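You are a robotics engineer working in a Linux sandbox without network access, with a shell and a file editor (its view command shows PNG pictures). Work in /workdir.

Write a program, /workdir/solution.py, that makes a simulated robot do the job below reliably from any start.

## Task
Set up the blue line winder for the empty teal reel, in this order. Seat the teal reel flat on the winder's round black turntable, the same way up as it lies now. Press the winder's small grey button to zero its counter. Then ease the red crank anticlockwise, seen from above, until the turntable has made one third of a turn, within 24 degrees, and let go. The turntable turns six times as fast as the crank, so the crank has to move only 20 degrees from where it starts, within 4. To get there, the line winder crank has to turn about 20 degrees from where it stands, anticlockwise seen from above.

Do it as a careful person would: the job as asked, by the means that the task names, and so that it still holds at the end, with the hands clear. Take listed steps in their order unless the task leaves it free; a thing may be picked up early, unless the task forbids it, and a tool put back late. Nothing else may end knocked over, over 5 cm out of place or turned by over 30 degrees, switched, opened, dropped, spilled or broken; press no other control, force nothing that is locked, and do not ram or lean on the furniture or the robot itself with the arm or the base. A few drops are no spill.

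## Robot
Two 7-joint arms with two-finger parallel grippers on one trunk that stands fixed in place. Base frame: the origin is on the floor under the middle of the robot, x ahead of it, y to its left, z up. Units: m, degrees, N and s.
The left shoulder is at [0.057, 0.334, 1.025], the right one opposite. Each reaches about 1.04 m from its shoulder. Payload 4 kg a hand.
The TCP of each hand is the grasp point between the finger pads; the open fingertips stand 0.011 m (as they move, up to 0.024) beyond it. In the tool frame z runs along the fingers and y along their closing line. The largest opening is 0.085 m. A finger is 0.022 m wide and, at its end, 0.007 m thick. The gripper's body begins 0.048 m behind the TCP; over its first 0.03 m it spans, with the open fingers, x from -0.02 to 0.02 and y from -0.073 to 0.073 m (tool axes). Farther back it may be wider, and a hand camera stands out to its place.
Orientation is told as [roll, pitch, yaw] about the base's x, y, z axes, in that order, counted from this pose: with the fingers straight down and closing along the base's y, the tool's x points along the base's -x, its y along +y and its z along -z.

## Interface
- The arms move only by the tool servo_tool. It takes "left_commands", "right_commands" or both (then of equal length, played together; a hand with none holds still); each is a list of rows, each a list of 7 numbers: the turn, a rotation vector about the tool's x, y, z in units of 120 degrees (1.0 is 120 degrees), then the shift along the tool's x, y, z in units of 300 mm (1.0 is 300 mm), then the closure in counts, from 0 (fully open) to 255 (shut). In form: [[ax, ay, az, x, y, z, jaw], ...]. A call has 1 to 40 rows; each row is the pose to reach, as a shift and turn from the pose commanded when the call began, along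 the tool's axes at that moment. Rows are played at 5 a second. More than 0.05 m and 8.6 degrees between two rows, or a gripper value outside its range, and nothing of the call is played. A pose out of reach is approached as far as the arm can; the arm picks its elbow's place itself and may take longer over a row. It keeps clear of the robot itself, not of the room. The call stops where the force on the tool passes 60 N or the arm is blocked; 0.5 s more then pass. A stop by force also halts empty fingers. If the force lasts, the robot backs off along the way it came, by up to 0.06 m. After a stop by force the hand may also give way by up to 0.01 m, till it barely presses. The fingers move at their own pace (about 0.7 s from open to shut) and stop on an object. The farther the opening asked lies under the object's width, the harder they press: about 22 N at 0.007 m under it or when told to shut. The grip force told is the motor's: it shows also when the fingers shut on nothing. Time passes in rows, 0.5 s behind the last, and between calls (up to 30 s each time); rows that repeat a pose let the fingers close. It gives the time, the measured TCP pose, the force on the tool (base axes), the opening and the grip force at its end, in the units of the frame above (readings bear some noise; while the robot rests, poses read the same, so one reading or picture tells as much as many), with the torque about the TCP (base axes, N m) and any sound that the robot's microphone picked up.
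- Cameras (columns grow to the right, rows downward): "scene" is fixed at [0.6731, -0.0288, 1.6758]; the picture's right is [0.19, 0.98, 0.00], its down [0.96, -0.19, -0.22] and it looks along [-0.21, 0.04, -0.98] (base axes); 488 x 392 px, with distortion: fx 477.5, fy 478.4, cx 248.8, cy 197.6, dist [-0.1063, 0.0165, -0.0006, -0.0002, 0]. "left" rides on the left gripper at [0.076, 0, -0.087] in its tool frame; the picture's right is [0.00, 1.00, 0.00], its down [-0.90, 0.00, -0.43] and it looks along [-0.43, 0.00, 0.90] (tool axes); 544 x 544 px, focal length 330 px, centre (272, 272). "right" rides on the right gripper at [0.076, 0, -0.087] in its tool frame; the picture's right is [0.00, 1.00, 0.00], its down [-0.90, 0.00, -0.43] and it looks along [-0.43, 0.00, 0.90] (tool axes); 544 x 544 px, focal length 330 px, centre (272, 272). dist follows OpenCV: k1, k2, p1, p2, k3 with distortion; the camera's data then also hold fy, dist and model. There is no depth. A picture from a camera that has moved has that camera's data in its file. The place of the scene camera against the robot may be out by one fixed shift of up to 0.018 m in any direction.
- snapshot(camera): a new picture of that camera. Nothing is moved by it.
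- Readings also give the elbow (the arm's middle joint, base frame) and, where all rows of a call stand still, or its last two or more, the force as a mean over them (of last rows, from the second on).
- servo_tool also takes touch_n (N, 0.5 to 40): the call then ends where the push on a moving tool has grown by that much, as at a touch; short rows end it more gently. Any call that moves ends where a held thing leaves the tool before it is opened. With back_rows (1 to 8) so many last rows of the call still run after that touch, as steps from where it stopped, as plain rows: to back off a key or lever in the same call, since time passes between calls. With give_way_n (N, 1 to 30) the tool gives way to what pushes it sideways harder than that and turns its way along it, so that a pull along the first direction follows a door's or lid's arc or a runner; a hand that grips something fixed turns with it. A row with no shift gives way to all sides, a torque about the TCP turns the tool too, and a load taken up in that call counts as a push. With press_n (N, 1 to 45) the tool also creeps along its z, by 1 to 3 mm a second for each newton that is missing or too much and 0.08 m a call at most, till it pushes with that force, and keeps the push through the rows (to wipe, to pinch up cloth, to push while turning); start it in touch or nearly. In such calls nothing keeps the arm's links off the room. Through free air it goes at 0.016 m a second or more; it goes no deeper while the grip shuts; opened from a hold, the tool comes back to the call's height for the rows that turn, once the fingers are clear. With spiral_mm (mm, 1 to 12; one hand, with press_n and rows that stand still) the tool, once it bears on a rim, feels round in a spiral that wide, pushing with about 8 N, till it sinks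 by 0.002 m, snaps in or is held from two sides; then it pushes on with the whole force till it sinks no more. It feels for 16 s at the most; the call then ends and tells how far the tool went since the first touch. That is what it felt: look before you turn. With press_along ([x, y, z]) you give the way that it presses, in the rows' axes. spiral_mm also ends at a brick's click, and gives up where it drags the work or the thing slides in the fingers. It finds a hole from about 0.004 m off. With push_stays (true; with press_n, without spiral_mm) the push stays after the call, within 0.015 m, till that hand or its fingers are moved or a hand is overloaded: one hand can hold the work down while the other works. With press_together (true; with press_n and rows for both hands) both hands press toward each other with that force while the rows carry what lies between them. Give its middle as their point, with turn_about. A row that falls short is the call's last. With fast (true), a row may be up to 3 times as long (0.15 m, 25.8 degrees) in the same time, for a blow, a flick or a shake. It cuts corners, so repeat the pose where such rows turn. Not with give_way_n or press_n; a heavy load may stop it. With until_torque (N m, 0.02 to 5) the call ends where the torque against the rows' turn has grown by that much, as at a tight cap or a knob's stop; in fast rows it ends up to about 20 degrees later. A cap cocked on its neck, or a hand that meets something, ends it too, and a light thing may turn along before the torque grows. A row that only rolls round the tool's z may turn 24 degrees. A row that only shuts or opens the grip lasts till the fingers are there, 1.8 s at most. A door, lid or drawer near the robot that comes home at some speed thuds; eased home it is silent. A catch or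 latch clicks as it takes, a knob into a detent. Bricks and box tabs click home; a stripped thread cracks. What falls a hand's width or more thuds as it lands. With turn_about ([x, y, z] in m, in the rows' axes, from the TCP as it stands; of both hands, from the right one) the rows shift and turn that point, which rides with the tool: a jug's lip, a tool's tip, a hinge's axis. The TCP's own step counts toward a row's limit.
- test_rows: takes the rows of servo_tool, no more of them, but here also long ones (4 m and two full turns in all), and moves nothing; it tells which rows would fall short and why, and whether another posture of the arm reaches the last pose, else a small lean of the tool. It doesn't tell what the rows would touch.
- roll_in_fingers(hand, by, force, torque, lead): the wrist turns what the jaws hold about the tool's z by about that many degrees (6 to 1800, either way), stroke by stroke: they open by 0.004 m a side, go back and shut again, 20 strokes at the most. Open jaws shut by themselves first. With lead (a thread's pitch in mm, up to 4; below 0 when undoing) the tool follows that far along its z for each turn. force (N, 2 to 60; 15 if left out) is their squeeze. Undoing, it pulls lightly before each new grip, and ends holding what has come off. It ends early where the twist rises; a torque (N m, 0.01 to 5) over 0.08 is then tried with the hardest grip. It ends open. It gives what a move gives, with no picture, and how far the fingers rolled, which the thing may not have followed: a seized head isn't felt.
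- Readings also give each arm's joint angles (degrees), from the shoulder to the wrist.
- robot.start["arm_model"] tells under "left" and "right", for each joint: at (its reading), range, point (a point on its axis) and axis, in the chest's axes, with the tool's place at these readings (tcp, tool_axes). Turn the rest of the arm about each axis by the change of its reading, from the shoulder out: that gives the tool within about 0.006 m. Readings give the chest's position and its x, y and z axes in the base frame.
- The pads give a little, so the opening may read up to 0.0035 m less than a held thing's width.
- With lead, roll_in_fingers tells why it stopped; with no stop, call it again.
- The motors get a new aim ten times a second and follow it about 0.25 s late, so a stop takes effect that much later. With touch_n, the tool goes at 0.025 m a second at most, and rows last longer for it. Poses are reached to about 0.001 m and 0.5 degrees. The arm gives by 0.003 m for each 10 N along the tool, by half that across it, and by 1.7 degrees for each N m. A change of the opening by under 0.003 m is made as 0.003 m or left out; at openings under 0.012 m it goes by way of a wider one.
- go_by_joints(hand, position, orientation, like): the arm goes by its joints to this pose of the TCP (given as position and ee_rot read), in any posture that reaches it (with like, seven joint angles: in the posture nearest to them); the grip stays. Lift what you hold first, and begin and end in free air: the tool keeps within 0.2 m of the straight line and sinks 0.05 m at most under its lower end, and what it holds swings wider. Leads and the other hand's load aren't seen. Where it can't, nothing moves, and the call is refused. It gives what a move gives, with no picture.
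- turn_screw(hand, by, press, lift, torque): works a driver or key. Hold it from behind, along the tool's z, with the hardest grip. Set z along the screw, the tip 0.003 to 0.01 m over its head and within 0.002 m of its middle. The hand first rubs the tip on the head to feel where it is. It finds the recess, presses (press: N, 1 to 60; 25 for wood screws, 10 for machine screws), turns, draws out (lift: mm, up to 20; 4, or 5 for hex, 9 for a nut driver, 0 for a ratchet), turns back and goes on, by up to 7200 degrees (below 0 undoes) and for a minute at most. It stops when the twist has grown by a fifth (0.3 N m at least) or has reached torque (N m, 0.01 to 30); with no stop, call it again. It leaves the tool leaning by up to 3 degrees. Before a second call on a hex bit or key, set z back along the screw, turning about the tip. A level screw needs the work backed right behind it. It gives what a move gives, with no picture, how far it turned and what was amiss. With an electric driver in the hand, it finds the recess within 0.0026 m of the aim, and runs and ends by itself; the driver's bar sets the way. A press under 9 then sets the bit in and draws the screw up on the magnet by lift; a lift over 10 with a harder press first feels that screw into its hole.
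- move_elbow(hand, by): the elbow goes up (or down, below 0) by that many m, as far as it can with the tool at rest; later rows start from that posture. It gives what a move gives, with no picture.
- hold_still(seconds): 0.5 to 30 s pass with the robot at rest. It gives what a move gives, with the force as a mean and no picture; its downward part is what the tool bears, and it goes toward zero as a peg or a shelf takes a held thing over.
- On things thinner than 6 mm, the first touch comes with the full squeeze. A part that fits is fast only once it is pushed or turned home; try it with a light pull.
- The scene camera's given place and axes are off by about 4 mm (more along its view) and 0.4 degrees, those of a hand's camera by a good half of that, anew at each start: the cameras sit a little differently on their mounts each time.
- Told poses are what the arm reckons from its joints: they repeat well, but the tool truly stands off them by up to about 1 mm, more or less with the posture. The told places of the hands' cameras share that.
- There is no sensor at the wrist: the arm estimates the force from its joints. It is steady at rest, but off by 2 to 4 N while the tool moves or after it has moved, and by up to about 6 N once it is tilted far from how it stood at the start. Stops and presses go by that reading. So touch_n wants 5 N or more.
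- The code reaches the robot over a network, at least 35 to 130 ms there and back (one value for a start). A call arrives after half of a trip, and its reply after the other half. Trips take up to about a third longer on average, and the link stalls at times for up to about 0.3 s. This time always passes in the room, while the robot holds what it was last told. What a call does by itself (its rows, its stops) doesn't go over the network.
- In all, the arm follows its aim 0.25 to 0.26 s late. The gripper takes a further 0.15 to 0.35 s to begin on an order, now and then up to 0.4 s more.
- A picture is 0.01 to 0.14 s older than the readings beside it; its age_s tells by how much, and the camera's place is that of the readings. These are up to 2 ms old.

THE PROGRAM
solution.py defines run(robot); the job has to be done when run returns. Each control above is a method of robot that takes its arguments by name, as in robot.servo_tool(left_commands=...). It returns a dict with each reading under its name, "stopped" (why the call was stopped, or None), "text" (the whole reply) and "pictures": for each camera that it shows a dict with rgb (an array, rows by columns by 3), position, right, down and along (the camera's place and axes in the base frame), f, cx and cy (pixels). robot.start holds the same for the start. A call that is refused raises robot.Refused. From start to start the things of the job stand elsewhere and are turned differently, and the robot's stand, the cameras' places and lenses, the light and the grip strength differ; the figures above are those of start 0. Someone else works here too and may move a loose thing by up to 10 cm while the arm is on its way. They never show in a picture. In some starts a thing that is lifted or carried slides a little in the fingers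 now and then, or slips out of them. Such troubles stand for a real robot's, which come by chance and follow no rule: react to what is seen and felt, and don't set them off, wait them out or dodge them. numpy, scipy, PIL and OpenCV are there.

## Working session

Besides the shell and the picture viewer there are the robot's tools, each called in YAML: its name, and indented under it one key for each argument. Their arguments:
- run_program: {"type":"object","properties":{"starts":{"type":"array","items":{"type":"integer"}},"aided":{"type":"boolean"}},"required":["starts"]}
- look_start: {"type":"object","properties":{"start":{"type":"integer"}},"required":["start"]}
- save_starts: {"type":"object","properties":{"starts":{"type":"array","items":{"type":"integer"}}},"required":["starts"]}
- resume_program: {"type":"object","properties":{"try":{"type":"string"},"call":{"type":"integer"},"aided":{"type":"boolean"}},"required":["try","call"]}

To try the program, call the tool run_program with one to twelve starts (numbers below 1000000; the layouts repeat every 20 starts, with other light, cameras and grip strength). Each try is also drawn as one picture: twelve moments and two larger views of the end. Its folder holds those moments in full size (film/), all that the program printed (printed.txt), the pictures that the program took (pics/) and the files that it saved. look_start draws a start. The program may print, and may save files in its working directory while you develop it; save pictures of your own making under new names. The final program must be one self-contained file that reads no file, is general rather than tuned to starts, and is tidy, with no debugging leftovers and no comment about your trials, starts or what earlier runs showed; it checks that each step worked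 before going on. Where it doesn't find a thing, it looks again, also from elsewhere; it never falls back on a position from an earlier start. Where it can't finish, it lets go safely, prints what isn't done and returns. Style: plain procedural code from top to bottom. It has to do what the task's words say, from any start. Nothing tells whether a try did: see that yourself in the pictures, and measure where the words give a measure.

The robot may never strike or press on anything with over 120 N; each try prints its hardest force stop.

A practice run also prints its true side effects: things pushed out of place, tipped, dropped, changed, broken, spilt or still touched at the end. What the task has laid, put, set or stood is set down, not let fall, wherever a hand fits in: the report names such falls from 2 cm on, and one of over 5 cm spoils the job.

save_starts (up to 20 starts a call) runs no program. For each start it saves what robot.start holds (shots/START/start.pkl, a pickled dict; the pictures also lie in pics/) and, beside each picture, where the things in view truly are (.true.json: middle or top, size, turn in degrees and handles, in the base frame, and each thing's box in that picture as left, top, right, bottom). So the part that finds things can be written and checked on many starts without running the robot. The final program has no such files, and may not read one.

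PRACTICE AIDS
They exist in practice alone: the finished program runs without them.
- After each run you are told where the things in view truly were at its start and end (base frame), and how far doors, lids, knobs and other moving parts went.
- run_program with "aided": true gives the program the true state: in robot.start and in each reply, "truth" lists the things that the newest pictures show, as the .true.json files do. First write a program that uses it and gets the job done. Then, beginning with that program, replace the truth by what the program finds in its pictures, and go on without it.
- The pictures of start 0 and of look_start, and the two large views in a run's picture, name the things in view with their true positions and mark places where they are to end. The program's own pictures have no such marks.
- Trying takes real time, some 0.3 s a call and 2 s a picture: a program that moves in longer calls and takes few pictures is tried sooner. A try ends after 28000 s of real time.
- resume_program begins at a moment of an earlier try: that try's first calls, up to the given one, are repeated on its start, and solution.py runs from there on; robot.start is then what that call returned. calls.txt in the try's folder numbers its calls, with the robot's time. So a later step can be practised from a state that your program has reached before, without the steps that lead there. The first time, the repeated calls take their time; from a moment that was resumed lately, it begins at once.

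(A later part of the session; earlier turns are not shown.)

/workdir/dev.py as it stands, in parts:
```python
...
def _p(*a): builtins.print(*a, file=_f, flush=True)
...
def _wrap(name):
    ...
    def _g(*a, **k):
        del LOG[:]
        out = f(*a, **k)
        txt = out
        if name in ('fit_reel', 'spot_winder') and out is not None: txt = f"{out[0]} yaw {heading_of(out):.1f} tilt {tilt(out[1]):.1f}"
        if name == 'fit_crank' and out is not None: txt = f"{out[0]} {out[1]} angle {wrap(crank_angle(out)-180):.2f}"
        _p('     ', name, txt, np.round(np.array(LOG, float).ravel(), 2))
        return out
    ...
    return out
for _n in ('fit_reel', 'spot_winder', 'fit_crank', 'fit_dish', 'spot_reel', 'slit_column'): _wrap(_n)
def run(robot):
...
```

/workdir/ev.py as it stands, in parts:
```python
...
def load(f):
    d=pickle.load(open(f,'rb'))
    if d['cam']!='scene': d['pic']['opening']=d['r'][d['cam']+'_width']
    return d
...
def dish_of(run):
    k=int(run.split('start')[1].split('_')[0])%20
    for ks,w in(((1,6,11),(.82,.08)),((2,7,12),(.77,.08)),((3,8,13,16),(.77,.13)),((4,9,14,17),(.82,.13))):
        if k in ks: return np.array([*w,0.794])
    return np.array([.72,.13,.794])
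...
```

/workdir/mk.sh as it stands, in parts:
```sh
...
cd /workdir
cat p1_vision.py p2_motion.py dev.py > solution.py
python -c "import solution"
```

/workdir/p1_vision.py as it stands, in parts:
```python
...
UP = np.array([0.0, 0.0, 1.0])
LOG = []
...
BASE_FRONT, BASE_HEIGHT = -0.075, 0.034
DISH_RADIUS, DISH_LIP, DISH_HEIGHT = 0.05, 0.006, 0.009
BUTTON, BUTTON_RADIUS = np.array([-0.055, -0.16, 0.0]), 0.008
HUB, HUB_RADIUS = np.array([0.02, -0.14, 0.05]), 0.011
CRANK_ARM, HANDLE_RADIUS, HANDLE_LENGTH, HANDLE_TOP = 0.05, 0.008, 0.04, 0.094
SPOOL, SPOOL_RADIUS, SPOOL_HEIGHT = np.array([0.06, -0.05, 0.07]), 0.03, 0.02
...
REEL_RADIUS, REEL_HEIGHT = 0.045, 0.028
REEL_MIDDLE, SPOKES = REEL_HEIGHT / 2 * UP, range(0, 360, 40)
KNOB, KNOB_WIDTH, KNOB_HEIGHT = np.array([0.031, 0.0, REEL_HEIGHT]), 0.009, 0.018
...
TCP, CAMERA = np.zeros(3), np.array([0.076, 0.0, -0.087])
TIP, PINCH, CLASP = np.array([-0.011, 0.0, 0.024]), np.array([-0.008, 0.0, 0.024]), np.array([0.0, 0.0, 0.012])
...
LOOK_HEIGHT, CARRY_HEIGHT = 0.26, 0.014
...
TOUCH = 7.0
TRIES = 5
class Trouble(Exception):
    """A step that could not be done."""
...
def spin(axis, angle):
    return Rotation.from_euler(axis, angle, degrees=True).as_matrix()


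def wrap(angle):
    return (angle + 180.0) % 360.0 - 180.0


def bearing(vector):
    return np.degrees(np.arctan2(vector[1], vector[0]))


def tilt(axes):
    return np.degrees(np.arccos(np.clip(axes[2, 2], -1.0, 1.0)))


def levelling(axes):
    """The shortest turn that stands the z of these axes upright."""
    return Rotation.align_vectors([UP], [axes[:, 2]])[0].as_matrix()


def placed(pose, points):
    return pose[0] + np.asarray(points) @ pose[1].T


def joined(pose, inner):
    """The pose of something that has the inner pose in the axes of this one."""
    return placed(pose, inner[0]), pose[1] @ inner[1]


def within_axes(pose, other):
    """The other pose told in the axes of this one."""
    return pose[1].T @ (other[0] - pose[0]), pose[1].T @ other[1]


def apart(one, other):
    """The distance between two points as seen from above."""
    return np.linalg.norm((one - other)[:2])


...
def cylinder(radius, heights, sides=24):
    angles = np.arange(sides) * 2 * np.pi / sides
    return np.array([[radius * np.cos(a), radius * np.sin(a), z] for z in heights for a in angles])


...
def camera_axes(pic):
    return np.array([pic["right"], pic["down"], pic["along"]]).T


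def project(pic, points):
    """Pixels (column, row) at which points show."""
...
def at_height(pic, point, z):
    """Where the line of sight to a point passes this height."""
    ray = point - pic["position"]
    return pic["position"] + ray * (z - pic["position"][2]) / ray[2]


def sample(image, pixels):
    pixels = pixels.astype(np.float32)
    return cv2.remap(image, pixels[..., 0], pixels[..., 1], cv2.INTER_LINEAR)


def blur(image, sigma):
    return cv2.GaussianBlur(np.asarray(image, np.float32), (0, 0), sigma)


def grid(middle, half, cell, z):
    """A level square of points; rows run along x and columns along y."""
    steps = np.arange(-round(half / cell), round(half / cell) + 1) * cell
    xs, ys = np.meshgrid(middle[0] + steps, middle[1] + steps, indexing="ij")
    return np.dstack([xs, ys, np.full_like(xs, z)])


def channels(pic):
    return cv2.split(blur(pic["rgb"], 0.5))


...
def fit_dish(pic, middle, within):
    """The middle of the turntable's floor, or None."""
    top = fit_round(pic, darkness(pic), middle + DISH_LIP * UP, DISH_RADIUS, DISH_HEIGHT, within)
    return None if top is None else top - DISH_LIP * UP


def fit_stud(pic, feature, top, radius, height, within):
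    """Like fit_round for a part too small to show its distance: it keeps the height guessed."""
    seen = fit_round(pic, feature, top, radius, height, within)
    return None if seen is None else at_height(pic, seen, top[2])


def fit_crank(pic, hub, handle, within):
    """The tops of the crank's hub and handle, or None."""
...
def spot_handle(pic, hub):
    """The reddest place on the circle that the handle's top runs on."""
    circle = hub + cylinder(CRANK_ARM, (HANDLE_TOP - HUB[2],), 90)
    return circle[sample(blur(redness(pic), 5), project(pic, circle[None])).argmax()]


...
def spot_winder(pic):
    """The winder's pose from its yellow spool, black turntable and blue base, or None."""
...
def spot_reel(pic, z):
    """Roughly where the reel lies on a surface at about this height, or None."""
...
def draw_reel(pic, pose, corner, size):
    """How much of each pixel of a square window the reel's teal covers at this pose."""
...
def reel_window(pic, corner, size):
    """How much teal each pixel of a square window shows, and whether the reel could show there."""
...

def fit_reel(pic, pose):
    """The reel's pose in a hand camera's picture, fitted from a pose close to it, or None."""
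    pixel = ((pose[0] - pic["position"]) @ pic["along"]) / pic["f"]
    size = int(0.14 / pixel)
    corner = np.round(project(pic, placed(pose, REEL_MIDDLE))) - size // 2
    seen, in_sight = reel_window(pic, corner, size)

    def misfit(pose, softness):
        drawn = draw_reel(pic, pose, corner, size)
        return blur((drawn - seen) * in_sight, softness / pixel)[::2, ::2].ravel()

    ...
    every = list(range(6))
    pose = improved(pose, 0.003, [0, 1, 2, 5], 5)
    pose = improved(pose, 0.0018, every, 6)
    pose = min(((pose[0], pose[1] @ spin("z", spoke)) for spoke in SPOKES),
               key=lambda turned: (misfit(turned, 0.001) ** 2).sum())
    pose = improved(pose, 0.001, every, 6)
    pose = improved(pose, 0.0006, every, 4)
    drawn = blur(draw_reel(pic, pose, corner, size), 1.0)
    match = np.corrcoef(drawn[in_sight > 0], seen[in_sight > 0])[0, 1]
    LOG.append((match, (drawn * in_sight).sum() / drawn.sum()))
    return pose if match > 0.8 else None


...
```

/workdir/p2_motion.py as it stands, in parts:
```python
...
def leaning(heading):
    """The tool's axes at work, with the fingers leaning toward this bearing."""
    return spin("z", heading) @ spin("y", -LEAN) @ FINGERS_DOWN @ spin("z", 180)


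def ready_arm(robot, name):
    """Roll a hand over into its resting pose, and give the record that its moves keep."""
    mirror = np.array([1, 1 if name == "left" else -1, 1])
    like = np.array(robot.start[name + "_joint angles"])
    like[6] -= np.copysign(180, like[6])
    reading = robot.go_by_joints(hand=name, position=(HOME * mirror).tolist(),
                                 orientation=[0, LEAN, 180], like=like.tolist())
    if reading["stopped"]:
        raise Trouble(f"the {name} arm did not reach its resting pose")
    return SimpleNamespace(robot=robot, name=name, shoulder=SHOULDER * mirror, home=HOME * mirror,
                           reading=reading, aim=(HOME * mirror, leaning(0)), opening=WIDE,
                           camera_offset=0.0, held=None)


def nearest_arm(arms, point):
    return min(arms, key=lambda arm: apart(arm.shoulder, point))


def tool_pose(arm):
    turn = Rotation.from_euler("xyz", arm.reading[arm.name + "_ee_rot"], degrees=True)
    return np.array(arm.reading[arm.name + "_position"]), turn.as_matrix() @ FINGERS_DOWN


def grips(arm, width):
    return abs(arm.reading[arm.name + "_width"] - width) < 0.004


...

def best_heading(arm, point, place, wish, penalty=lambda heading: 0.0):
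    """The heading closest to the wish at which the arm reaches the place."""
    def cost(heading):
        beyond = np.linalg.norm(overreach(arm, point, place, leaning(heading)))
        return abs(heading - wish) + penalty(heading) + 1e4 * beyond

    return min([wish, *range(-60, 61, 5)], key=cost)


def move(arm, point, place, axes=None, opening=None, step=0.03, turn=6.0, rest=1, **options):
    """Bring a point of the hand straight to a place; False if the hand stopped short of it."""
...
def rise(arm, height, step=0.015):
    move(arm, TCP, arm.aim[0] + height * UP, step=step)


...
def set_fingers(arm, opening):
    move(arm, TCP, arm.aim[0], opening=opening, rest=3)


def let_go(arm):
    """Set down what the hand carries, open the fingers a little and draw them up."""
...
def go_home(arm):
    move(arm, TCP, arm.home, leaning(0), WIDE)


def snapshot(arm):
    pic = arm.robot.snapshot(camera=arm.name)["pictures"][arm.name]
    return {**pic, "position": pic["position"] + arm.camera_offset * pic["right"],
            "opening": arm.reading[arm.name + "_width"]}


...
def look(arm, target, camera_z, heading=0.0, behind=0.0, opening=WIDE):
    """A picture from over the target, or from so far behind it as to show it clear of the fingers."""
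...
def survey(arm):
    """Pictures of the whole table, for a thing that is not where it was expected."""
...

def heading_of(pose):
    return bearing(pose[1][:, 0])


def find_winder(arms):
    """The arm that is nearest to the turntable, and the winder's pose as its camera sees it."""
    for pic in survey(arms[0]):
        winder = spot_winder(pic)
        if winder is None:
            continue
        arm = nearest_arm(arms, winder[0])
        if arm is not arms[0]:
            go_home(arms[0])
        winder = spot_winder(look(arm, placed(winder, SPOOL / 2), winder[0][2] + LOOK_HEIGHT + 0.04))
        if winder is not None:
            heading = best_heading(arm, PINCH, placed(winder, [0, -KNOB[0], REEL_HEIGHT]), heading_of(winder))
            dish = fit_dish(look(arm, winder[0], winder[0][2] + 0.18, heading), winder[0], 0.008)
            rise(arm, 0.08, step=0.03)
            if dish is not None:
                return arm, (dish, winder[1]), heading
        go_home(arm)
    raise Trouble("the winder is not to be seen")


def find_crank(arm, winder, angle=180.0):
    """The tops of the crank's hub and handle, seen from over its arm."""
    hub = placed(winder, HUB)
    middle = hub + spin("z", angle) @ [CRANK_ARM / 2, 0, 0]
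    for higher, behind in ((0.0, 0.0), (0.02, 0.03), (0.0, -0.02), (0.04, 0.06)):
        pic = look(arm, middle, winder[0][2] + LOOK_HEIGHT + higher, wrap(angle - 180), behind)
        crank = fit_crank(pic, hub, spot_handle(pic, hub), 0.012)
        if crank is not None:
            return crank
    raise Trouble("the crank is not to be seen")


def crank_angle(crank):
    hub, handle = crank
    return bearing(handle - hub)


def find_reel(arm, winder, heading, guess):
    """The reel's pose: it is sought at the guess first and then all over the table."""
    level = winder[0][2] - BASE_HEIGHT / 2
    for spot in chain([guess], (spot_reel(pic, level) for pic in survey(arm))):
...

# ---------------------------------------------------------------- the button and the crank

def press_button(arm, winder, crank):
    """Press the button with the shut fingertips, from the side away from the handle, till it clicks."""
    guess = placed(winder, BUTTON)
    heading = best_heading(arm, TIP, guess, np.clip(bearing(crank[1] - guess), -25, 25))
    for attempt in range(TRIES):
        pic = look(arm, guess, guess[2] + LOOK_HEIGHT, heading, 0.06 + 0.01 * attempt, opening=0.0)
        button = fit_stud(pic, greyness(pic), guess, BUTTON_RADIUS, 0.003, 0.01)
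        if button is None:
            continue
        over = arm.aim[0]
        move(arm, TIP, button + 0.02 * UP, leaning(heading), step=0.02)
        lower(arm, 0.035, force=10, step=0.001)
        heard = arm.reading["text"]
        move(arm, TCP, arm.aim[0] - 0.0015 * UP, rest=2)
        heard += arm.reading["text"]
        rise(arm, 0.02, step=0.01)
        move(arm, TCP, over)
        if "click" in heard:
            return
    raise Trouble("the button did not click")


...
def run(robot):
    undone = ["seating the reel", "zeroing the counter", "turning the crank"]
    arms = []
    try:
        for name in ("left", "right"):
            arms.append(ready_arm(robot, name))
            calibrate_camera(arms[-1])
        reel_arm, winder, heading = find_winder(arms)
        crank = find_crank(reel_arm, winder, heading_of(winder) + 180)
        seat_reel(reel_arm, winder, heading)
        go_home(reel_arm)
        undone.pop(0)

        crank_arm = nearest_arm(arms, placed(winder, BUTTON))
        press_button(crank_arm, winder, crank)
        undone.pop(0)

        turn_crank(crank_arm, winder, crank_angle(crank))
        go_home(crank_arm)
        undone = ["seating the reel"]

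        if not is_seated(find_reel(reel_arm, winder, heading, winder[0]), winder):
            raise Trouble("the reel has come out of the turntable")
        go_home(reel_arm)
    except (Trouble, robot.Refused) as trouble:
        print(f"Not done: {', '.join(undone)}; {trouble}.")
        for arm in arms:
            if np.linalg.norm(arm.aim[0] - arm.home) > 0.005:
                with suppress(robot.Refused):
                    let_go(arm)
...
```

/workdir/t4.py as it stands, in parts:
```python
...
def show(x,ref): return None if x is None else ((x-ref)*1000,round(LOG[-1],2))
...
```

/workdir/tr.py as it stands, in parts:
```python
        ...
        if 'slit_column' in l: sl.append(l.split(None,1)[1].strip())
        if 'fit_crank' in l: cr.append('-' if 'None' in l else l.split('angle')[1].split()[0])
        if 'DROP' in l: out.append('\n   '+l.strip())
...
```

```bash
cd /workdir && python - <<'EOF'
s=open('p1_vision.py').read()
def rep(a,b,n=1):
    global s
    assert s.count(a)==n,(s.count(a),a)
    s=s.replace(a,b)
rep('''def fit_reel(pic, pose):
    """The reel's pose in a hand camera's picture, fitted from a pose close to it, or None."""
''','''def refine_reel(pic, pose):
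    """Fit the drawn reel to the picture from this pose; gives how well they match, and the pose."""
''')
a=s.index('    match = np.corrcoef(')
s=s[:a]+'''    return np.corrcoef(drawn[in_sight > 0], seen[in_sight > 0])[0, 1], pose


def rough_reels(pic, position):
    """The best rough poses near a position, over all yaws: level first, then leaning more and more."""
    middle = position + REEL_MIDDLE
    pixel = ((middle - pic["position"]) @ pic["along"]) / pic["f"]
    size, margin = int(0.14 / pixel), int(0.03 / pixel)
    corner = np.round(project(pic, middle)) - size // 2
    seen, in_sight = reel_window(pic, corner - margin, size + 2 * margin)
    seen = blur(seen * in_sight, 0.0015 / pixel)

    def best_shift(axes, higher):
        place = at_height(pic, middle, middle[2] + higher) - axes @ REEL_MIDDLE
        drawn = blur(draw_reel(pic, (place, axes), corner, size), 0.0015 / pixel)
        gain = (2 * cv2.matchTemplate(seen, drawn, cv2.TM_CCORR)
                - cv2.matchTemplate(in_sight, drawn ** 2, cv2.TM_CCORR))
        _, score, _, shift = cv2.minMaxLoc(gain)
        return score, (place + camera_axes(pic)[:, :2] @ (np.array(shift) - margin) * pixel, axes)

    for lean, ways, heights in ((0, 1, (-0.015, 0.0, 0.015)), (15, 6, (0.0,)), (28, 8, (0.0,)), (42, 12, (0.0,))):
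        leans = Rotation.from_rotvec(cylinder(lean, (0.0,), ways), degrees=True).as_matrix()
        tried = [best_shift(axes @ spin("z", yaw), higher)
                 for axes in leans for yaw in range(0, 360, 12) for higher in heights]
        yield max(tried, key=lambda found: found[0])[1]


def fit_reel(pic, position, axes=None):
    """The reel's pose in a hand camera's picture, or None; it is sought near this position and these axes."""
    best_match, best = 0.85, None
    for start in chain([] if axes is None else [(position, axes)], rough_reels(pic, position)):
        match, pose = refine_reel(pic, start)
        LOG.append(match)
        if match > best_match:
            best_match, best = match, pose
        if match > 0.93:
            break
    return best
'''
rep('''def fit_stud(''','''def mark_angle(pic, dish):
    """The direction of the white line on the turntable's floor, or None where it does not show."""
    points = grid(dish, 0.04, 0.0005, dish[2])
    inside = np.linalg.norm(points - dish, axis=2) < 0.04
    light = sample(channels(pic)[0], project(pic, points))[inside]
    white = points[inside][light >= (np.median(light) + light.max()) / 2]
    spreads, ways = np.linalg.eigh(np.cov(white[:, :2].T, bias=True))
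    LOG.append(np.sqrt(np.abs(spreads)) * 1000)
    return bearing(ways[:, 1]) if spreads[0] < 0.002 ** 2 and spreads[1] > 0.007 ** 2 else None


def fit_stud(''')
open('p1_vision.py','w').write(s)
EOF
cat > t9.py <<'EOF'
from ev import *
def one(f):
    d=load(f); p=d['pic']; who=d['who'].split('/')[-1]
    ts=[t for t in d['truth'] if t['name']=='fly reel']
    if who not in('find_reel',) or not ts: return None
    t=max(ts,key=lambda t:t['centre'][1])
    if t['tilt']<3: return None
    del LOG[:]; s=spot_reel(p,0.777); del LOG[:]; t0=time.time(); r=fit_reel(p,s)
    return f"{f[5:]} true {t['centre']} {t['yaw']} {t['tilt']} got {None if r is None else (np.round(placed(r,[0,.003,.023]),3).tolist(),round(bearing(r[1][:,0])),round(tilt(r[1])))} {np.round(LOG,2).tolist()} {time.time()-t0:.0f}s"
fs=[f for r in ('30','31','32') for f in sorted(glob.glob(f'runs/013_start{r}/p*.pkl'))[:32]]
for x in Pool(2).map(one,fs):
    if x: print(x)
for run in sorted(glob.glob('runs/012*')):
    out=[]
    for f in sorted(glob.glob(run+'/p*.pkl')):
        d=load(f); p=d['pic']; who=d['who'].split('/')
        if who[-1]=='find_winder' and p['position'][2]<1.02: W=fit_dish(p,dish_of(run),0.01)
        elif not ('carry_reel' in who and abs(p['position'][1]-W[1]+0.031)<0.01 and p['position'][0]<W[0]-0.05): continue
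        a=mark_angle(p,W); out.append((None if a is None else round(a%180-90,1),np.round(LOG[-1],1).tolist()))
    print(run,out)
EOF
OMP_NUM_THREADS=1 python t9.py
```

```text
013_start30/p17.pkl true [0.612, 0.128, 0.801] -89.0 24 got ([0.613, 0.128, 0.799], -90, 24) [0.83, 0.97] 1s
013_start30/p19.pkl true [0.603, 0.128, 0.798] -98.0 21 got ([0.603, 0.127, 0.797], -99, 21) [0.84, 0.97] 1s
013_start30/p21.pkl true [0.603, 0.128, 0.798] -98.0 21 got ([0.602, 0.127, 0.797], -99, 21) [0.85, 0.98] 1s
013_start30/p23.pkl true [0.603, 0.128, 0.798] -98.0 21 got ([0.602, 0.127, 0.797], -99, 21) [0.86, 0.98] 1s
013_start30/p25.pkl true [0.603, 0.128, 0.798] -98.0 21 got ([0.603, 0.127, 0.797], -99, 21) [0.85, 0.98] 1s
013_start30/p27.pkl true [0.603, 0.128, 0.798] -98.0 21 got ([0.602, 0.128, 0.797], -99, 21) [0.85, 0.98] 1s
013_start30/p29.pkl true [0.603, 0.128, 0.798] -98.0 21 got ([0.602, 0.128, 0.797], -99, 21) [0.85, 0.98] 1s
013_start30/p31.pkl true [0.603, 0.128, 0.798] -98.0 21 got ([0.602, 0.128, 0.797], -99, 21) [0.86, 0.98] 1s
013_start31/p12.pkl true [0.719, 0.084, 0.802] -86.0 27 got ([0.72, 0.085, 0.801], -86, 27) [0.82, 0.95] 1s
013_start31/p14.pkl true [0.719, 0.084, 0.802] -86.0 27 got ([0.72, 0.085, 0.802], -86, 28) [0.81, 0.96] 1s
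013_start31/p16.pkl true [0.719, 0.084, 0.802] -86.0 27 got ([0.721, 0.085, 0.801], -86, 28) [0.78, 0.97] 1s
013_start31/p21.pkl true [0.715, 0.08, 0.801] -68.0 26 got ([0.717, 0.081, 0.799], -67, 25) [0.81, 0.83, 0.94] 3s
013_start31/p22.pkl true [0.715, 0.08, 0.801] -68.0 26 got ([0.717, 0.082, 0.801], -67, 25) [0.81, 0.96] 1s
013_start31/p24.pkl true [0.715, 0.08, 0.801] -68.0 26 got ([0.716, 0.082, 0.801], -67, 26) [0.82, 0.97] 1s
013_start31/p26.pkl true [0.715, 0.08, 0.801] -68.0 26 got ([0.717, 0.081, 0.801], -67, 26) [0.82, 0.97] 1s
013_start31/p28.pkl true [0.715, 0.08, 0.801] -68.0 26 got ([0.717, 0.082, 0.8], -67, 25) [0.82, 0.97] 1s
013_start31/p30.pkl true [0.715, 0.08, 0.801] -68.0 26 got ([0.717, 0.082, 0.8], -67, 26) [0.82, 0.97] 1s
013_start31/p32.pkl true [0.715, 0.08, 0.801] -68.0 26 got ([0.717, 0.082, 0.801], -67, 26) [0.83, 0.97] 1s
013_start32/p12.pkl true [0.651, 0.086, 0.798] -90.0 20 got ([0.651, 0.085, 0.794], -90, 20) [0.89, 0.97] 1s
013_start32/p17.pkl true [0.668, 0.072, 0.802] -83.0 27 got ([0.668, 0.07, 0.797], -83, 27) [0.84, 0.97] 1s
013_start32/p22.pkl true [0.646, 0.081, 0.794] -69.0 14 got ([0.646, 0.08, 0.79], -69, 13) [0.97] 0s
013_start32/p27.pkl true [0.663, 0.081, 0.801] -56.0 25 got ([0.664, 0.079, 0.795], -56, 24) [0.82, 0.96] 1s
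013_start32/p29.pkl true [0.651, 0.069, 0.798] -54.0 21 got ([0.651, 0.068, 0.794], -54, 20) [0.84, 0.97] 1s
013_start32/p31.pkl true [0.645, 0.063, 0.793] -55.0 14 got ([0.646, 0.061, 0.79], -55, 14) [0.97] 0s
runs/012_start14 [(np.float64(0.0), [0.7, 10.9]), (np.float64(0.5), [0.8, 10.9])]
runs/012_start15 [(np.float64(0.0), [0.6, 11.3]), (np.float64(-0.4), [0.6, 10.7])]
runs/012_start16 [(np.float64(0.1), [0.7, 10.8]), (np.float64(0.1), [0.7, 10.9])]
runs/012_start17 [(np.float64(0.0), [0.7, 10.9]), (np.float64(0.1), [0.7, 10.8])]
runs/012_start18 [(np.float64(0.0), [0.7, 10.9]), (np.float64(0.1), [0.8, 10.7])]
runs/012_start19 [(np.float64(0.0), [0.7, 11.0]), (np.float64(0.4), [0.7, 11.2])]
runs/012_start20 [(np.float64(-0.0), [0.7, 10.9]), (np.float64(0.0), [0.7, 10.9])]
runs/012_start21 [(np.float64(0.2), [0.6, 10.6]), (np.float64(0.5), [0.7, 10.8])]
runs/012_start22 [(np.float64(0.0), [0.7, 10.9]), (np.float64(0.2), [0.8, 10.8])]
runs/012_start23 [(np.float64(-0.3), [0.7, 10.7]), (np.float64(-0.3), [0.6, 10.9])]
```

```bash
cd /workdir && python - <<'EOF'
s=open('p2_motion.py').read()
def rep(a,b,n=1):
    global s
    assert s.count(a)==n,(s.count(a),a)
    s=s.replace(a,b)
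rep('''def best_heading(arm, point, place, wish, penalty=lambda heading: 0.0):
    """The heading closest to the wish at which the arm reaches the place."""''','''def best_heading(arm, point, place, wish, step=5, penalty=lambda heading: 0.0):
    """The heading, a whole number of steps from the wish and close to it, at which the arm reaches the place."""''')
rep('''    return min([wish, *range(-60, 61, 5)], key=cost)''','''    return min(np.arange((wish + 70) % step - 70, 70, step), key=cost)''')
rep('camera_offset=0.0, held=None)','camera_offset=0.0, picture=None, held=None)')
rep('''    return {**pic, "position": pic["position"] + arm.camera_offset * pic["right"],
            "opening": arm.reading[arm.name + "_width"]}
''','''    arm.picture = {**pic, "position": pic["position"] + arm.camera_offset * pic["right"],
                   "opening": arm.reading[arm.name + "_width"]}
    return arm.picture
''')
a=s.index('def heading_of('); b=s.index('# ---------------------------------------------------------------- the button and the crank')
s=s[:a]+'''def find_winder(arms):
    """The arm that is nearest to the turntable, and what its camera shows of the winder.

    The turntable is measured from straight over it, at the heading that the hand will have when it
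    sets the reel in, so that the errors of the camera and the arm drop out.
    """
    for pic in survey(arms[0]):
        pose = spot_winder(pic)
        if pose is None:
            continue
        arm = nearest_arm(arms, pose[0])
        if arm is not arms[0]:
            go_home(arms[0])
        pose = spot_winder(look(arm, placed(pose, SPOOL / 2), pose[0][2] + LOOK_HEIGHT + 0.04))
        if pose is not None:
            heading = best_heading(arm, PINCH, placed(pose, [0, -KNOB[0], REEL_HEIGHT]), yaw(pose[1]))
            pic = look(arm, pose[0], pose[0][2] + 0.18, heading)
            rise(arm, 0.08, step=0.03)
            dish = fit_dish(pic, pose[0], 0.008)
            mark = None if dish is None else mark_angle(pic, dish)
            if mark is not None:
                return arm, SimpleNamespace(pose=(dish, pose[1]), dish=dish, mark=mark, heading=heading)
        go_home(arm)
    raise Trouble("the winder is not to be seen")


def find_crank(arm, winder, angle):
    """The tops of the crank's hub and handle, seen from over where its arm is at this angle."""
    hub = placed(winder.pose, HUB)
    middle = hub + spin("z", angle) @ [CRANK_ARM / 2, 0, 0]
    for higher, behind in ((0.0, 0.0), (0.02, 0.03), (0.0, -0.02), (0.04, 0.06)):
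        pic = look(arm, middle, winder.dish[2] + LOOK_HEIGHT + higher, wrap(angle - 180), behind)
        crank = fit_crank(pic, hub, spot_handle(pic, hub), 0.012)
        if crank is not None:
            return crank
    raise Trouble("the crank is not to be seen")


def crank_angle(crank):
    hub, handle = crank
    return bearing(handle - hub)


def find_reel(arm, winder, guess):
    """The reel's pose: it is sought at the guess first and then all over the table."""
    level = winder.dish[2] - BASE_HEIGHT / 2
    for spot in chain([guess], (spot_reel(pic, level) for pic in survey(arm))):
        for behind in (0.05, 0.04, 0.06):
            if spot is None:
                break
            pic = look(arm, spot, winder.dish[2] + LOOK_HEIGHT, winder.heading, behind)
            expected, spot = spot, spot_reel(pic, level)
            if spot is not None and apart(spot, expected) < 0.035:
                reel = fit_reel(pic, spot)
                if reel is not None:
                    return reel
    raise Trouble("the teal reel is not to be seen")


def held_reel(arm):
    """The pose of the reel in the fingers, measured anew, or None if they have lost it."""
    if not grips(arm, KNOB_WIDTH):
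        return None
    reel = fit_reel(snapshot(arm), *joined(tool_pose(arm), arm.held))
    if reel is not None:
        arm.held = within_axes(tool_pose(arm), reel)
    return reel


# ---------------------------------------------------------------- the reel

def off_mark(winder, axes):
    """How far a reel with these axes is turned from the nearest yaw at which the turntable takes it."""
    return (yaw(axes) - winder.mark + SEAT_PITCH / 2) % SEAT_PITCH - SEAT_PITCH / 2


def is_seated(winder, reel):
    return apart(reel[0], winder.dish) < 0.0035 and reel[0][2] - winder.dish[2] < 0.003 and tilt(reel[1]) < 2.5


def pinch_axes(arm, winder, reel):
    """The tool's axes for a pinch that has the reel beside or ahead of the fingers, turned to fit the turntable."""
    def out_of_sight(heading):
        return 3 * max(0.0, 80 - abs(wrap(yaw(reel[1]) - heading)))

    wish = winder.heading + off_mark(winder, reel[1])
    heading = best_heading(arm, PINCH, placed(reel, KNOB), wish, SEAT_PITCH, out_of_sight)
    return levelling(reel[1]).T @ leaning(heading)


def take_reel(arm, winder, reel):
    """Pinch the reel's knob just over the spokes; False if that failed."""
    over_knob = KNOB + 0.03 * UP
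    for _ in range(3):
        place = placed(reel, over_knob)
        move(arm, PINCH, place, pinch_axes(arm, winder, reel), KNOB_WIDTH + 0.017, rest=2)
        reel = fit_reel(snapshot(arm), *reel)
        if reel is None:
            return False
        if np.linalg.norm(placed(reel, over_knob) - place) < 0.005:
            break
    knob, normal = placed(reel, KNOB), reel[1][:, 2]
    move(arm, PINCH, knob - 0.012 * normal, step=0.002, rest=0, touch_n=TOUCH)
    if abs((placed(arm.aim, PINCH) - knob) @ normal) > 0.011:
        return False
    move(arm, TCP, arm.aim[0] + 0.002 * normal)
    set_fingers(arm, 0.0)
    arm.held = within_axes(tool_pose(arm), reel)
    return held_reel(arm) is not None


def carry_reel(arm, winder, place):
    """Bring the reel to a place, level and turned to fit, and look at it there; None if it got lost."""
    axes = leaning(winder.heading)
    axes = levelling(axes @ arm.held[1]) @ axes
    move(arm, arm.held[0], place, spin("z", -off_mark(winder, axes @ arm.held[1])) @ axes, step=0.012, rest=2)
    return held_reel(arm)


def put_reel(arm, winder):
    """Lower the reel into the turntable, coming from the winder's front, as long as the fingers keep it."""
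    front = placed(winder.pose, [BASE_FRONT - REEL_RADIUS - 0.005, 0.0, CARRY_HEIGHT])
    for nudge in [0.0, 0.0, *cylinder(0.0008, (0.0,), 3)]:
        rise(arm, front[2] - placed(arm.aim, arm.held[0])[2], step=0.008)
        if held_reel(arm) is None or carry_reel(arm, winder, front) is None:
            return
        mark = mark_angle(arm.picture, winder.dish)
        winder.mark = winder.mark if mark is None else mark
        hover = winder.dish + nudge + CARRY_HEIGHT * UP
        for _ in range(TRIES):
            reel = carry_reel(arm, winder, hover)
            if reel is None:
                return
            if apart(reel[0], hover) < 0.0012 and tilt(reel[1]) < 1.5 and abs(off_mark(winder, reel[1])) < 1.5:
                break
        move(arm, arm.held[0], hover - (CARRY_HEIGHT + 0.007) * UP, step=0.0015, rest=0, touch_n=TOUCH)
        reel = held_reel(arm)
        if reel is None or is_seated(winder, reel):
            arm.held = None
            return


def seat_reel(arm, winder):
    """Move the reel until a picture shows it lying flat in the turntable."""
    guess = spot_reel(arm.robot.start["pictures"]["scene"], winder.dish[2] - BASE_HEIGHT)
    reel = find_reel(arm, winder, guess)
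    for _ in range(2 * TRIES):
        guess = reel[0]
        if take_reel(arm, winder, reel):
            put_reel(arm, winder)
            guess = placed(arm.aim, PINCH) - reel[1] @ KNOB
        let_go(arm)
        reel = find_reel(arm, winder, guess)
        if is_seated(winder, reel):
            return
    raise Trouble("the reel would not go into the turntable")


'''+s[b:]
rep('guess = placed(winder, BUTTON)','guess = placed(winder.pose, BUTTON)')
rep('reel_arm, winder, heading = find_winder','reel_arm, winder = find_winder')
rep('heading_of(winder) + 180','yaw(winder.pose[1]) + 180')
rep('seat_reel(reel_arm, winder, heading)','seat_reel(reel_arm, winder)')
rep('placed(winder, BUTTON))','placed(winder.pose, BUTTON))')
rep('is_seated(find_reel(reel_arm, winder, heading, winder[0]), winder)','is_seated(winder, find_reel(reel_arm, winder, winder.dish))')
open('p2_motion.py','w').write(s)
s=open('p1_vision.py').read()
rep('''def placed(''','''def yaw(axes):
    return bearing(levelling(axes) @ axes[:, 0])


def placed(''')
rep('''for axes in leans for yaw in range(0, 360, 12)''','''for axes in leans for turn in range(0, 360, 12)''')
rep('''best_shift(axes @ spin("z", yaw), higher)''','''best_shift(axes @ spin("z", turn), higher)''')
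rep('''BUTTON, BUTTON_RADIUS =''','''SEAT_PITCH = 30.0  # the turntable takes the reel only at whole steps of this from its white line
BUTTON, BUTTON_RADIUS =''')
open('p1_vision.py','w').write(s)
s=open('dev.py').read()
rep('heading_of(out)','yaw(out[1])')
rep("'slit_column')","'slit_column', 'mark_angle')")
open('dev.py','w').write(s)
EOF
cat > inj.py <<'EOF'

import os
_S = int(os.getcwd().split('start')[-1]) if 'start' in os.getcwd() else -1
_DROPS = {30: [(-0.115,0,0), (-0.10,0,0), (-0.088,0,0), (-0.079,0,0)],
          31: [(-0.072,0,0), (-0.055,0,0), (-0.035,0,0), (-0.015,0,0), (-0.004,0.003,0)],
          32: [(-0.082,0,0), (-0.094,0,0), (-0.107,0,0), (-0.076,0,0)],
          33: [(-0.065,0,0), (-0.045,0,0), (-0.025,0,0), (-0.008,0,0), (0.002,-0.001,14)],
          34: [(-0.2,-0.03,50), (-0.16,-0.06,45), (-0.17,-0.04,45)],
          36: [(-0.2,-0.03,-50), (-0.16,-0.06,-45), (-0.17,-0.04,-45)],
          }.get(_S, [])
_put = put_reel
def put_reel(arm, winder):
    if not _DROPS: return _put(arm, winder)
    x, y, turn = _DROPS.pop(0)
    rise(arm, winder.dish[2] + CARRY_HEIGHT - placed(arm.aim, arm.held[0])[2])
    if held_reel(arm) is None: return
    if carry_reel(arm, winder, placed(winder.pose, [x, y, CARRY_HEIGHT])) is None: return
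    if turn: move(arm, arm.held[0], placed(arm.aim, arm.held[0]), spin('z', turn) @ arm.aim[1])
    _p('   DROP', x, y)
    if abs(turn) > 20: return
    set_fingers(arm, 0.016); rise(arm, 0.025); set_fingers(arm, 0.0)
EOF
cat p1_vision.py p2_motion.py dev.py inj.py > solution.py; python -c "import solution"
python - <<'EOF'
s=open('/workdir/tr.py').read()
s=s.replace("        if 'fit_crank' in l","        if 'mark_angle' in l: out.append('m'+('-' if 'None' in l else '%.0f'%(float(l.split()[1])%180-90)))\n        if 'fit_crank' in l")
open('/workdir/tr.py','w').write(s)
EOF
```

```text
(no output)
```

run_program:
  starts: [30,31,33,34,36]
  aided: true

```text
start 30: the program ran to its end; ended at 207 s after 119 calls; force stops 0; side effects: none; picture: runs/016_start30/film.png
truly, at the start (base frame, m): fly reel middle [0.578, 0.07, 0.783], turned -90.0 degrees; winder cradle top [0.72, 0.13, 0.794], turned -90.0 degrees; line winder zero button middle [0.665, -0.03, 0.792], slid to -0.0 (shut 0.0, open 0.003); line winder crank middle [0.709, -0.01, 0.854], turned to 0.0 degrees (shut 0.0, open 360.0); dubbing pick middle [0.544, 0.17, 0.764], turned -95.0 degrees; line wax tin middle [0.45, -0.1, 0.77], turned -90.0 degrees; wax applicator middle [0.34, -0.09, 0.78], turned -90.0 degrees; resin head fly middle [0.623, 0.268, 0.775], turned -90.0 degrees; whip finisher middle [0.552, 0.317, 0.764], turned -86.0 degrees; fly reel middle [0.578, -0.06, 0.783], turned -90.0 degrees; resin head fly middle [0.651, 0.268, 0.775], turned -90.0 degrees; cork pad middle [0.64, 0.27, 0.766], turned -90.0 degrees; line winder cradle middle [0.72, 0.13, 0.794], turned to 0.0 degrees (shut 0.0, open 360.0); line winder supply spool middle [0.78, 0.08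, 0.854], turned to 0.0 degrees (shut 0.0, open 360.0); ultraviolet torch switch middle [0.644, 0.418, 0.792], turned to -18.0 degrees (shut -18.0, open 18.0); bead head hook middle [0.532, 0.465, 0.762], turned -180.0 degrees
truly, at the end (base frame, m): fly reel middle [0.719, 0.133, 0.817], turned 31.0 degrees; winder cradle top [0.72, 0.13, 0.794], turned 30.0 degrees; line winder zero button middle [0.665, -0.03, 0.792], slid to -0.0 (shut 0.0, open 0.003); line winder crank middle [0.711, -0.021, 0.854], turned to 20.0 degrees (shut 0.0, open 360.0); ultraviolet torch switch middle [0.644, 0.418, 0.792], turned to -18.0 degrees (shut -18.0, open 18.0); whip finisher middle [0.552, 0.317, 0.764], turned -86.0 degrees; resin head fly middle [0.623, 0.268, 0.775], turned -90.0 degrees; resin head fly middle [0.651, 0.268, 0.775], turned -90.0 degrees; cork pad middle [0.64, 0.27, 0.766], turned -90.0 degrees; ultraviolet torch middle [0.645, 0.42, 0.773], turned -15.0 degrees; bead head hook middle [0.532, 0.465, 0.762], turned -180.0 degrees; dubbing pick middle [0.544, 0.17, 0.764], turned -95.0 degrees; drying wheel clip disc middle [0.844, 0.46, 0.895], turned to -0.0 degrees (shut 0.0, open 360.0); bead head hook middle [0.532, 0.525, 0.762], turned -180.0 degrees; hook hone middle [0.77, 0.3, 0.768], turned -10.0 degrees; line winder cradle middle [0.72, 0.13, 0.794], turned to 119.9 degrees (shut 0.0, open 360.0)
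truly, parts that move: line winder zero button slides from 0 (shut) to 3 (open) mm: -0 at the start, -0 to 3 on the way, -0 at the end; line winder crank turns from 0 (shut) to 360 (open) degrees: 0 at the start, -0.1 to 20 on the way, 20 at the end; line winder cradle turns from 0 (shut) to 360 (open) degrees: 0 at the start, -0.6 to 119.9 on the way, 119.9 at the end; line winder supply spool turns from 0 (shut) to 360 (open) degrees: 0 at the start, -0.8 to 159.9 on the way, 159.9 at the end; ultraviolet torch switch turns from -18 (shut) to 18 (open) degrees: -18 at the start, -18 to -18 on the way, -18 at the end; drying wheel clip disc turns from 0 (shut) to 360 (open) degrees: -0 at the start, -0 to -0 on the way, -0 at the end

start 31: the program ran to its end; ended at 297 s after 146 calls; force stops 0; side effects: none; picture: runs/016_start31/film.png
truly, at the start (base frame, m): fly reel middle [0.678, 0.02, 0.783], turned -90.0 degrees; winder cradle top [0.82, 0.08, 0.794], turned -90.0 degrees; line winder zero button middle [0.765, -0.08, 0.792], slid to -0.0 (shut 0.0, open 0.003); line winder crank middle [0.809, -0.06, 0.854], turned to 0.0 degrees (shut 0.0, open 360.0); wax applicator middle [0.44, -0.14, 0.78], turned -90.0 degrees; line wax tin middle [0.55, -0.15, 0.77], turned -90.0 degrees; dubbing pick middle [0.644, 0.12, 0.764], turned -95.0 degrees; whip finisher middle [0.652, 0.267, 0.764], turned -86.0 degrees; resin head fly middle [0.723, 0.218, 0.775], turned -90.0 degrees; fly reel middle [0.678, -0.11, 0.783], turned -90.0 degrees
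truly, at the end (base frame, m): fly reel middle [0.818, 0.084, 0.817], turned 25.0 degrees; winder cradle top [0.82, 0.08, 0.794], turned 25.0 degrees; line winder zero button middle [0.765, -0.08, 0.792], slid to -0.0 (shut 0.0, open 0.003); line winder crank middle [0.81, -0.07, 0.854], turned to 19.2 degrees (shut 0.0, open 360.0); whip finisher middle [0.652, 0.267, 0.764], turned -86.0 degrees; ultraviolet torch switch middle [0.744, 0.368, 0.792], turned to -18.0 degrees (shut -18.0, open 18.0); line wax tin middle [0.55, -0.15, 0.77], turned -90.0 degrees; wax applicator middle [0.44, -0.14, 0.78], turned -90.0 degrees; ultraviolet torch middle [0.745, 0.37, 0.773], turned -15.0 degrees; resin head fly middle [0.723, 0.218, 0.775], turned -90.0 degrees; dubbing pick middle [0.644, 0.12, 0.764], turned -95.0 degrees; resin head fly middle [0.751, 0.218, 0.775], turned -90.0 degrees; cork pad middle [0.74, 0.22, 0.766], turned -90.0 degrees; fly reel middle [0.678, -0.11, 0.783], turned -90.0 degrees
truly, parts that move: line winder zero button slides from 0 (shut) to 3 (open) mm: -0 at the start, -0 to 3 on the way, -0 at the end; line winder crank turns from 0 (shut) to 360 (open) degrees: 0 at the start, -1.4 to 19.2 on the way, 19.2 at the end; ultraviolet torch switch turns from -18 (shut) to 18 (open) degrees: -18 at the start, -18 to -18 on the way, -18 at the end; line winder supply spool turns from 0 (shut) to 360 (open) degrees: 0 at the start, -11.4 to 153.9 on the way, 153.9 at the end; line winder cradle turns from 0 (shut) to 360 (open) degrees: 0 at the start, -8.5 to 115.4 on the way, 115.4 at the end

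start 33: the program ran to its end; ended at 232 s after 145 calls; force stops 0; side effects: none; picture: runs/016_start33/film.png
truly, at the start (base frame, m): fly reel middle [0.628, 0.07, 0.783], turned -90.0 degrees; winder cradle top [0.77, 0.13, 0.794], turned -90.0 degrees; line winder zero button middle [0.715, -0.03, 0.792], slid to -0.0 (shut 0.0, open 0.003); line winder crank middle [0.759, -0.01, 0.854], turned to 0.0 degrees (shut 0.0, open 360.0); wax applicator middle [0.39, -0.09, 0.78], turned -90.0 degrees; line wax tin middle [0.5, -0.1, 0.77], turned -90.0 degrees; dubbing pick middle [0.594, 0.17, 0.764], turned -95.0 degrees; fly reel middle [0.628, -0.06, 0.783], turned -90.0 degrees; whip finisher middle [0.603, 0.317, 0.764], turned -86.0 degrees; resin head fly middle [0.674, 0.268, 0.775], turned -90.0 degrees
truly, at the end (base frame, m): fly reel middle [0.767, 0.131, 0.817], turned 63.0 degrees; winder cradle top [0.77, 0.13, 0.794], turned 33.0 degrees; line winder zero button middle [0.715, -0.03, 0.792], slid to -0.0 (shut 0.0, open 0.003); line winder crank middle [0.761, -0.021, 0.854], turned to 20.5 degrees (shut 0.0, open 360.0); whip finisher middle [0.603, 0.317, 0.764], turned -86.0 degrees; ultraviolet torch switch middle [0.695, 0.418, 0.792], turned to -18.0 degrees (shut -18.0, open 18.0); resin head fly middle [0.674, 0.268, 0.775], turned -90.0 degrees; resin head fly middle [0.702, 0.268, 0.775], turned -90.0 degrees; dubbing pick middle [0.594, 0.17, 0.764], turned -95.0 degrees; cork pad middle [0.69, 0.27, 0.766], turned -90.0 degrees; ultraviolet torch middle [0.695, 0.42, 0.773], turned -15.0 degrees; line wax tin middle [0.5, -0.1, 0.77], turned -90.0 degrees; drying wheel clip disc middle [0.894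, 0.46, 0.895], turned to -0.0 degrees (shut 0.0, open 360.0); wax applicator middle [0.39, -0.09, 0.78], turned -90.0 degrees; line winder cradle middle [0.77, 0.13, 0.794], turned to 123.1 degrees (shut 0.0, open 360.0); fly reel middle [0.628, -0.06, 0.783], turned -90.0 degrees
truly, parts that move: line winder zero button slides from 0 (shut) to 3 (open) mm: -0 at the start, -0 to 3 on the way, -0 at the end; line winder crank turns from 0 (shut) to 360 (open) degrees: 0 at the start, -1.4 to 20.5 on the way, 20.5 at the end; ultraviolet torch switch turns from -18 (shut) to 18 (open) degrees: -18 at the start, -18 to -18 on the way, -18 at the end; drying wheel clip disc turns from 0 (shut) to 360 (open) degrees: -0 at the start, -0 to -0 on the way, -0 at the end; line winder supply spool turns from 0 (shut) to 360 (open) degrees: 0 at the start, -11 to 164.2 on the way, 164.2 at the end; line winder cradle turns from 0 (shut) to 360 (open) degrees: 0 at the start, -8.3 to 123.1 on the way, 123.1 at the end

start 34: the program ran to its end; ended at 213 s after 111 calls; force stops 0; side effects: none; picture: runs/016_start34/film.png
truly, at the start (base frame, m): fly reel middle [0.678, 0.07, 0.783], turned -90.0 degrees; winder cradle top [0.82, 0.13, 0.794], turned -90.0 degrees; line winder zero button middle [0.765, -0.03, 0.792], slid to -0.0 (shut 0.0, open 0.003); line winder crank middle [0.809, -0.01, 0.854], turned to 0.0 degrees (shut 0.0, open 360.0); wax applicator middle [0.44, -0.09, 0.78], turned -90.0 degrees; line wax tin middle [0.55, -0.1, 0.77], turned -90.0 degrees; dubbing pick middle [0.644, 0.17, 0.764], turned -95.0 degrees; whip finisher middle [0.653, 0.317, 0.764], turned -86.0 degrees; resin head fly middle [0.724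, 0.268, 0.775], turned -90.0 degrees
truly, at the end (base frame, m): fly reel middle [0.819, 0.132, 0.817], turned 27.0 degrees; winder cradle top [0.82, 0.13, 0.794], turned 27.0 degrees; line winder zero button middle [0.765, -0.03, 0.792], slid to -0.0 (shut 0.0, open 0.003); line winder crank middle [0.811, -0.021, 0.854], turned to 19.4 degrees (shut 0.0, open 360.0); whip finisher middle [0.653, 0.317, 0.764], turned -86.0 degrees; resin head fly middle [0.724, 0.268, 0.775], turned -90.0 degrees; dubbing pick middle [0.644, 0.169, 0.764], turned -95.0 degrees; resin head fly middle [0.752, 0.268, 0.775], turned -90.0 degrees; cork pad middle [0.74, 0.27, 0.766], turned -90.0 degrees; ultraviolet torch middle [0.745, 0.42, 0.773], turned -15.0 degrees; line wax tin middle [0.55, -0.1, 0.77], turned -90.0 degrees; wax applicator middle [0.44, -0.09, 0.78], turned -90.0 degrees
truly, parts that move: line winder zero button slides from 0 (shut) to 3 (open) mm: -0 at the start, -0 to 3 on the way, -0 at the end; line winder crank turns from 0 (shut) to 360 (open) degrees: 0 at the start, 0 to 20.1 on the way, 19.4 at the end; ultraviolet torch switch turns from -18 (shut) to 18 (open) degrees: -18 at the start, -18 to -18 on the way, -18 at the end; line winder supply spool turns from 0 (shut) to 360 (open) degrees: 0 at the start, -0.2 to 160.5 on the way, 155.5 at the end; line winder cradle turns from 0 (shut) to 360 (open) degrees: 0 at the start, -0.1 to 120.4 on the way, 116.6 at the end

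start 36: the program ran to its end; ended at 206 s after 107 calls; force stops 0; side effects: none; picture: runs/016_start36/film.png
truly, at the start (base frame, m): fly reel middle [0.628, 0.07, 0.783], turned -90.0 degrees; winder cradle top [0.77, 0.13, 0.794], turned -90.0 degrees; line winder zero button middle [0.715, -0.03, 0.792], slid to -0.0 (shut 0.0, open 0.003); line winder crank middle [0.759, -0.01, 0.854], turned to 0.0 degrees (shut 0.0, open 360.0); wax applicator middle [0.39, -0.09, 0.78], turned -90.0 degrees; dubbing pick middle [0.594, 0.17, 0.764], turned -95.0 degrees; line wax tin middle [0.5, -0.1, 0.77], turned -90.0 degrees; whip finisher middle [0.602, 0.317, 0.764], turned -86.0 degrees; resin head fly middle [0.673, 0.268, 0.775], turned -90.0 degrees; cork pad middle [0.69, 0.27, 0.766], turned -90.0 degrees; resin head fly middle [0.701, 0.268, 0.775], turned -90.0 degrees; fly reel middle [0.628, -0.06, 0.783], turned -90.0 degrees
truly, at the end (base frame, m): fly reel middle [0.774, 0.128, 0.817], turned -122.0 degrees; winder cradle top [0.77, 0.13, 0.794], turned 28.0 degrees; line winder zero button middle [0.715, -0.03, 0.792], slid to -0.0 (shut 0.0, open 0.003); line winder crank middle [0.761, -0.021, 0.854], turned to 19.7 degrees (shut 0.0, open 360.0); whip finisher middle [0.602, 0.317, 0.764], turned -86.0 degrees; ultraviolet torch switch middle [0.694, 0.418, 0.792], turned to -18.0 degrees (shut -18.0, open 18.0); resin head fly middle [0.673, 0.268, 0.775], turned -90.0 degrees; bead head hook middle [0.582, 0.465, 0.762], turned -180.0 degrees; dubbing pick middle [0.594, 0.17, 0.764], turned -95.0 degrees; resin head fly middle [0.701, 0.268, 0.775], turned -90.0 degrees; cork pad middle [0.69, 0.27,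 0.766], turned -90.0 degrees; ultraviolet torch middle [0.695, 0.42, 0.773], turned -15.0 degrees; bead head hook middle [0.582, 0.525, 0.762], turned -180.0 degrees; line wax tin middle [0.5, -0.1, 0.77], turned -90.0 degrees; wax applicator middle [0.39, -0.09, 0.78], turned -90.0 degrees; line winder cradle middle [0.77, 0.13, 0.794], turned to 118.0 degrees (shut 0.0, open 360.0)
truly, parts that move: line winder zero button slides from 0 (shut) to 3 (open) mm: -0 at the start, -0 to 3 on the way, -0 at the end; line winder crank turns from 0 (shut) to 360 (open) degrees: 0 at the start, -0.4 to 19.7 on the way, 19.7 at the end; ultraviolet torch switch turns from -18 (shut) to 18 (open) degrees: -18 at the start, -18 to -18 on the way, -18 at the end; drying wheel clip disc turns from 0 (shut) to 360 (open) degrees: -0 at the start, -0 to -0 on the way, -0 at the end; line winder supply spool turns from 0 (shut) to 360 (open) degrees: 0 at the start, -2.8 to 157.4 on the way, 157.4 at the end; line winder cradle turns from 0 (shut) to 360 (open) degrees: 0 at the start, -2.1 to 118 on the way, 118 at the end; drying wheel power switch turns from -18 (shut) to 18 (open) degrees: -18 at the start, -18 to -18 on the way, -18 at the end
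```

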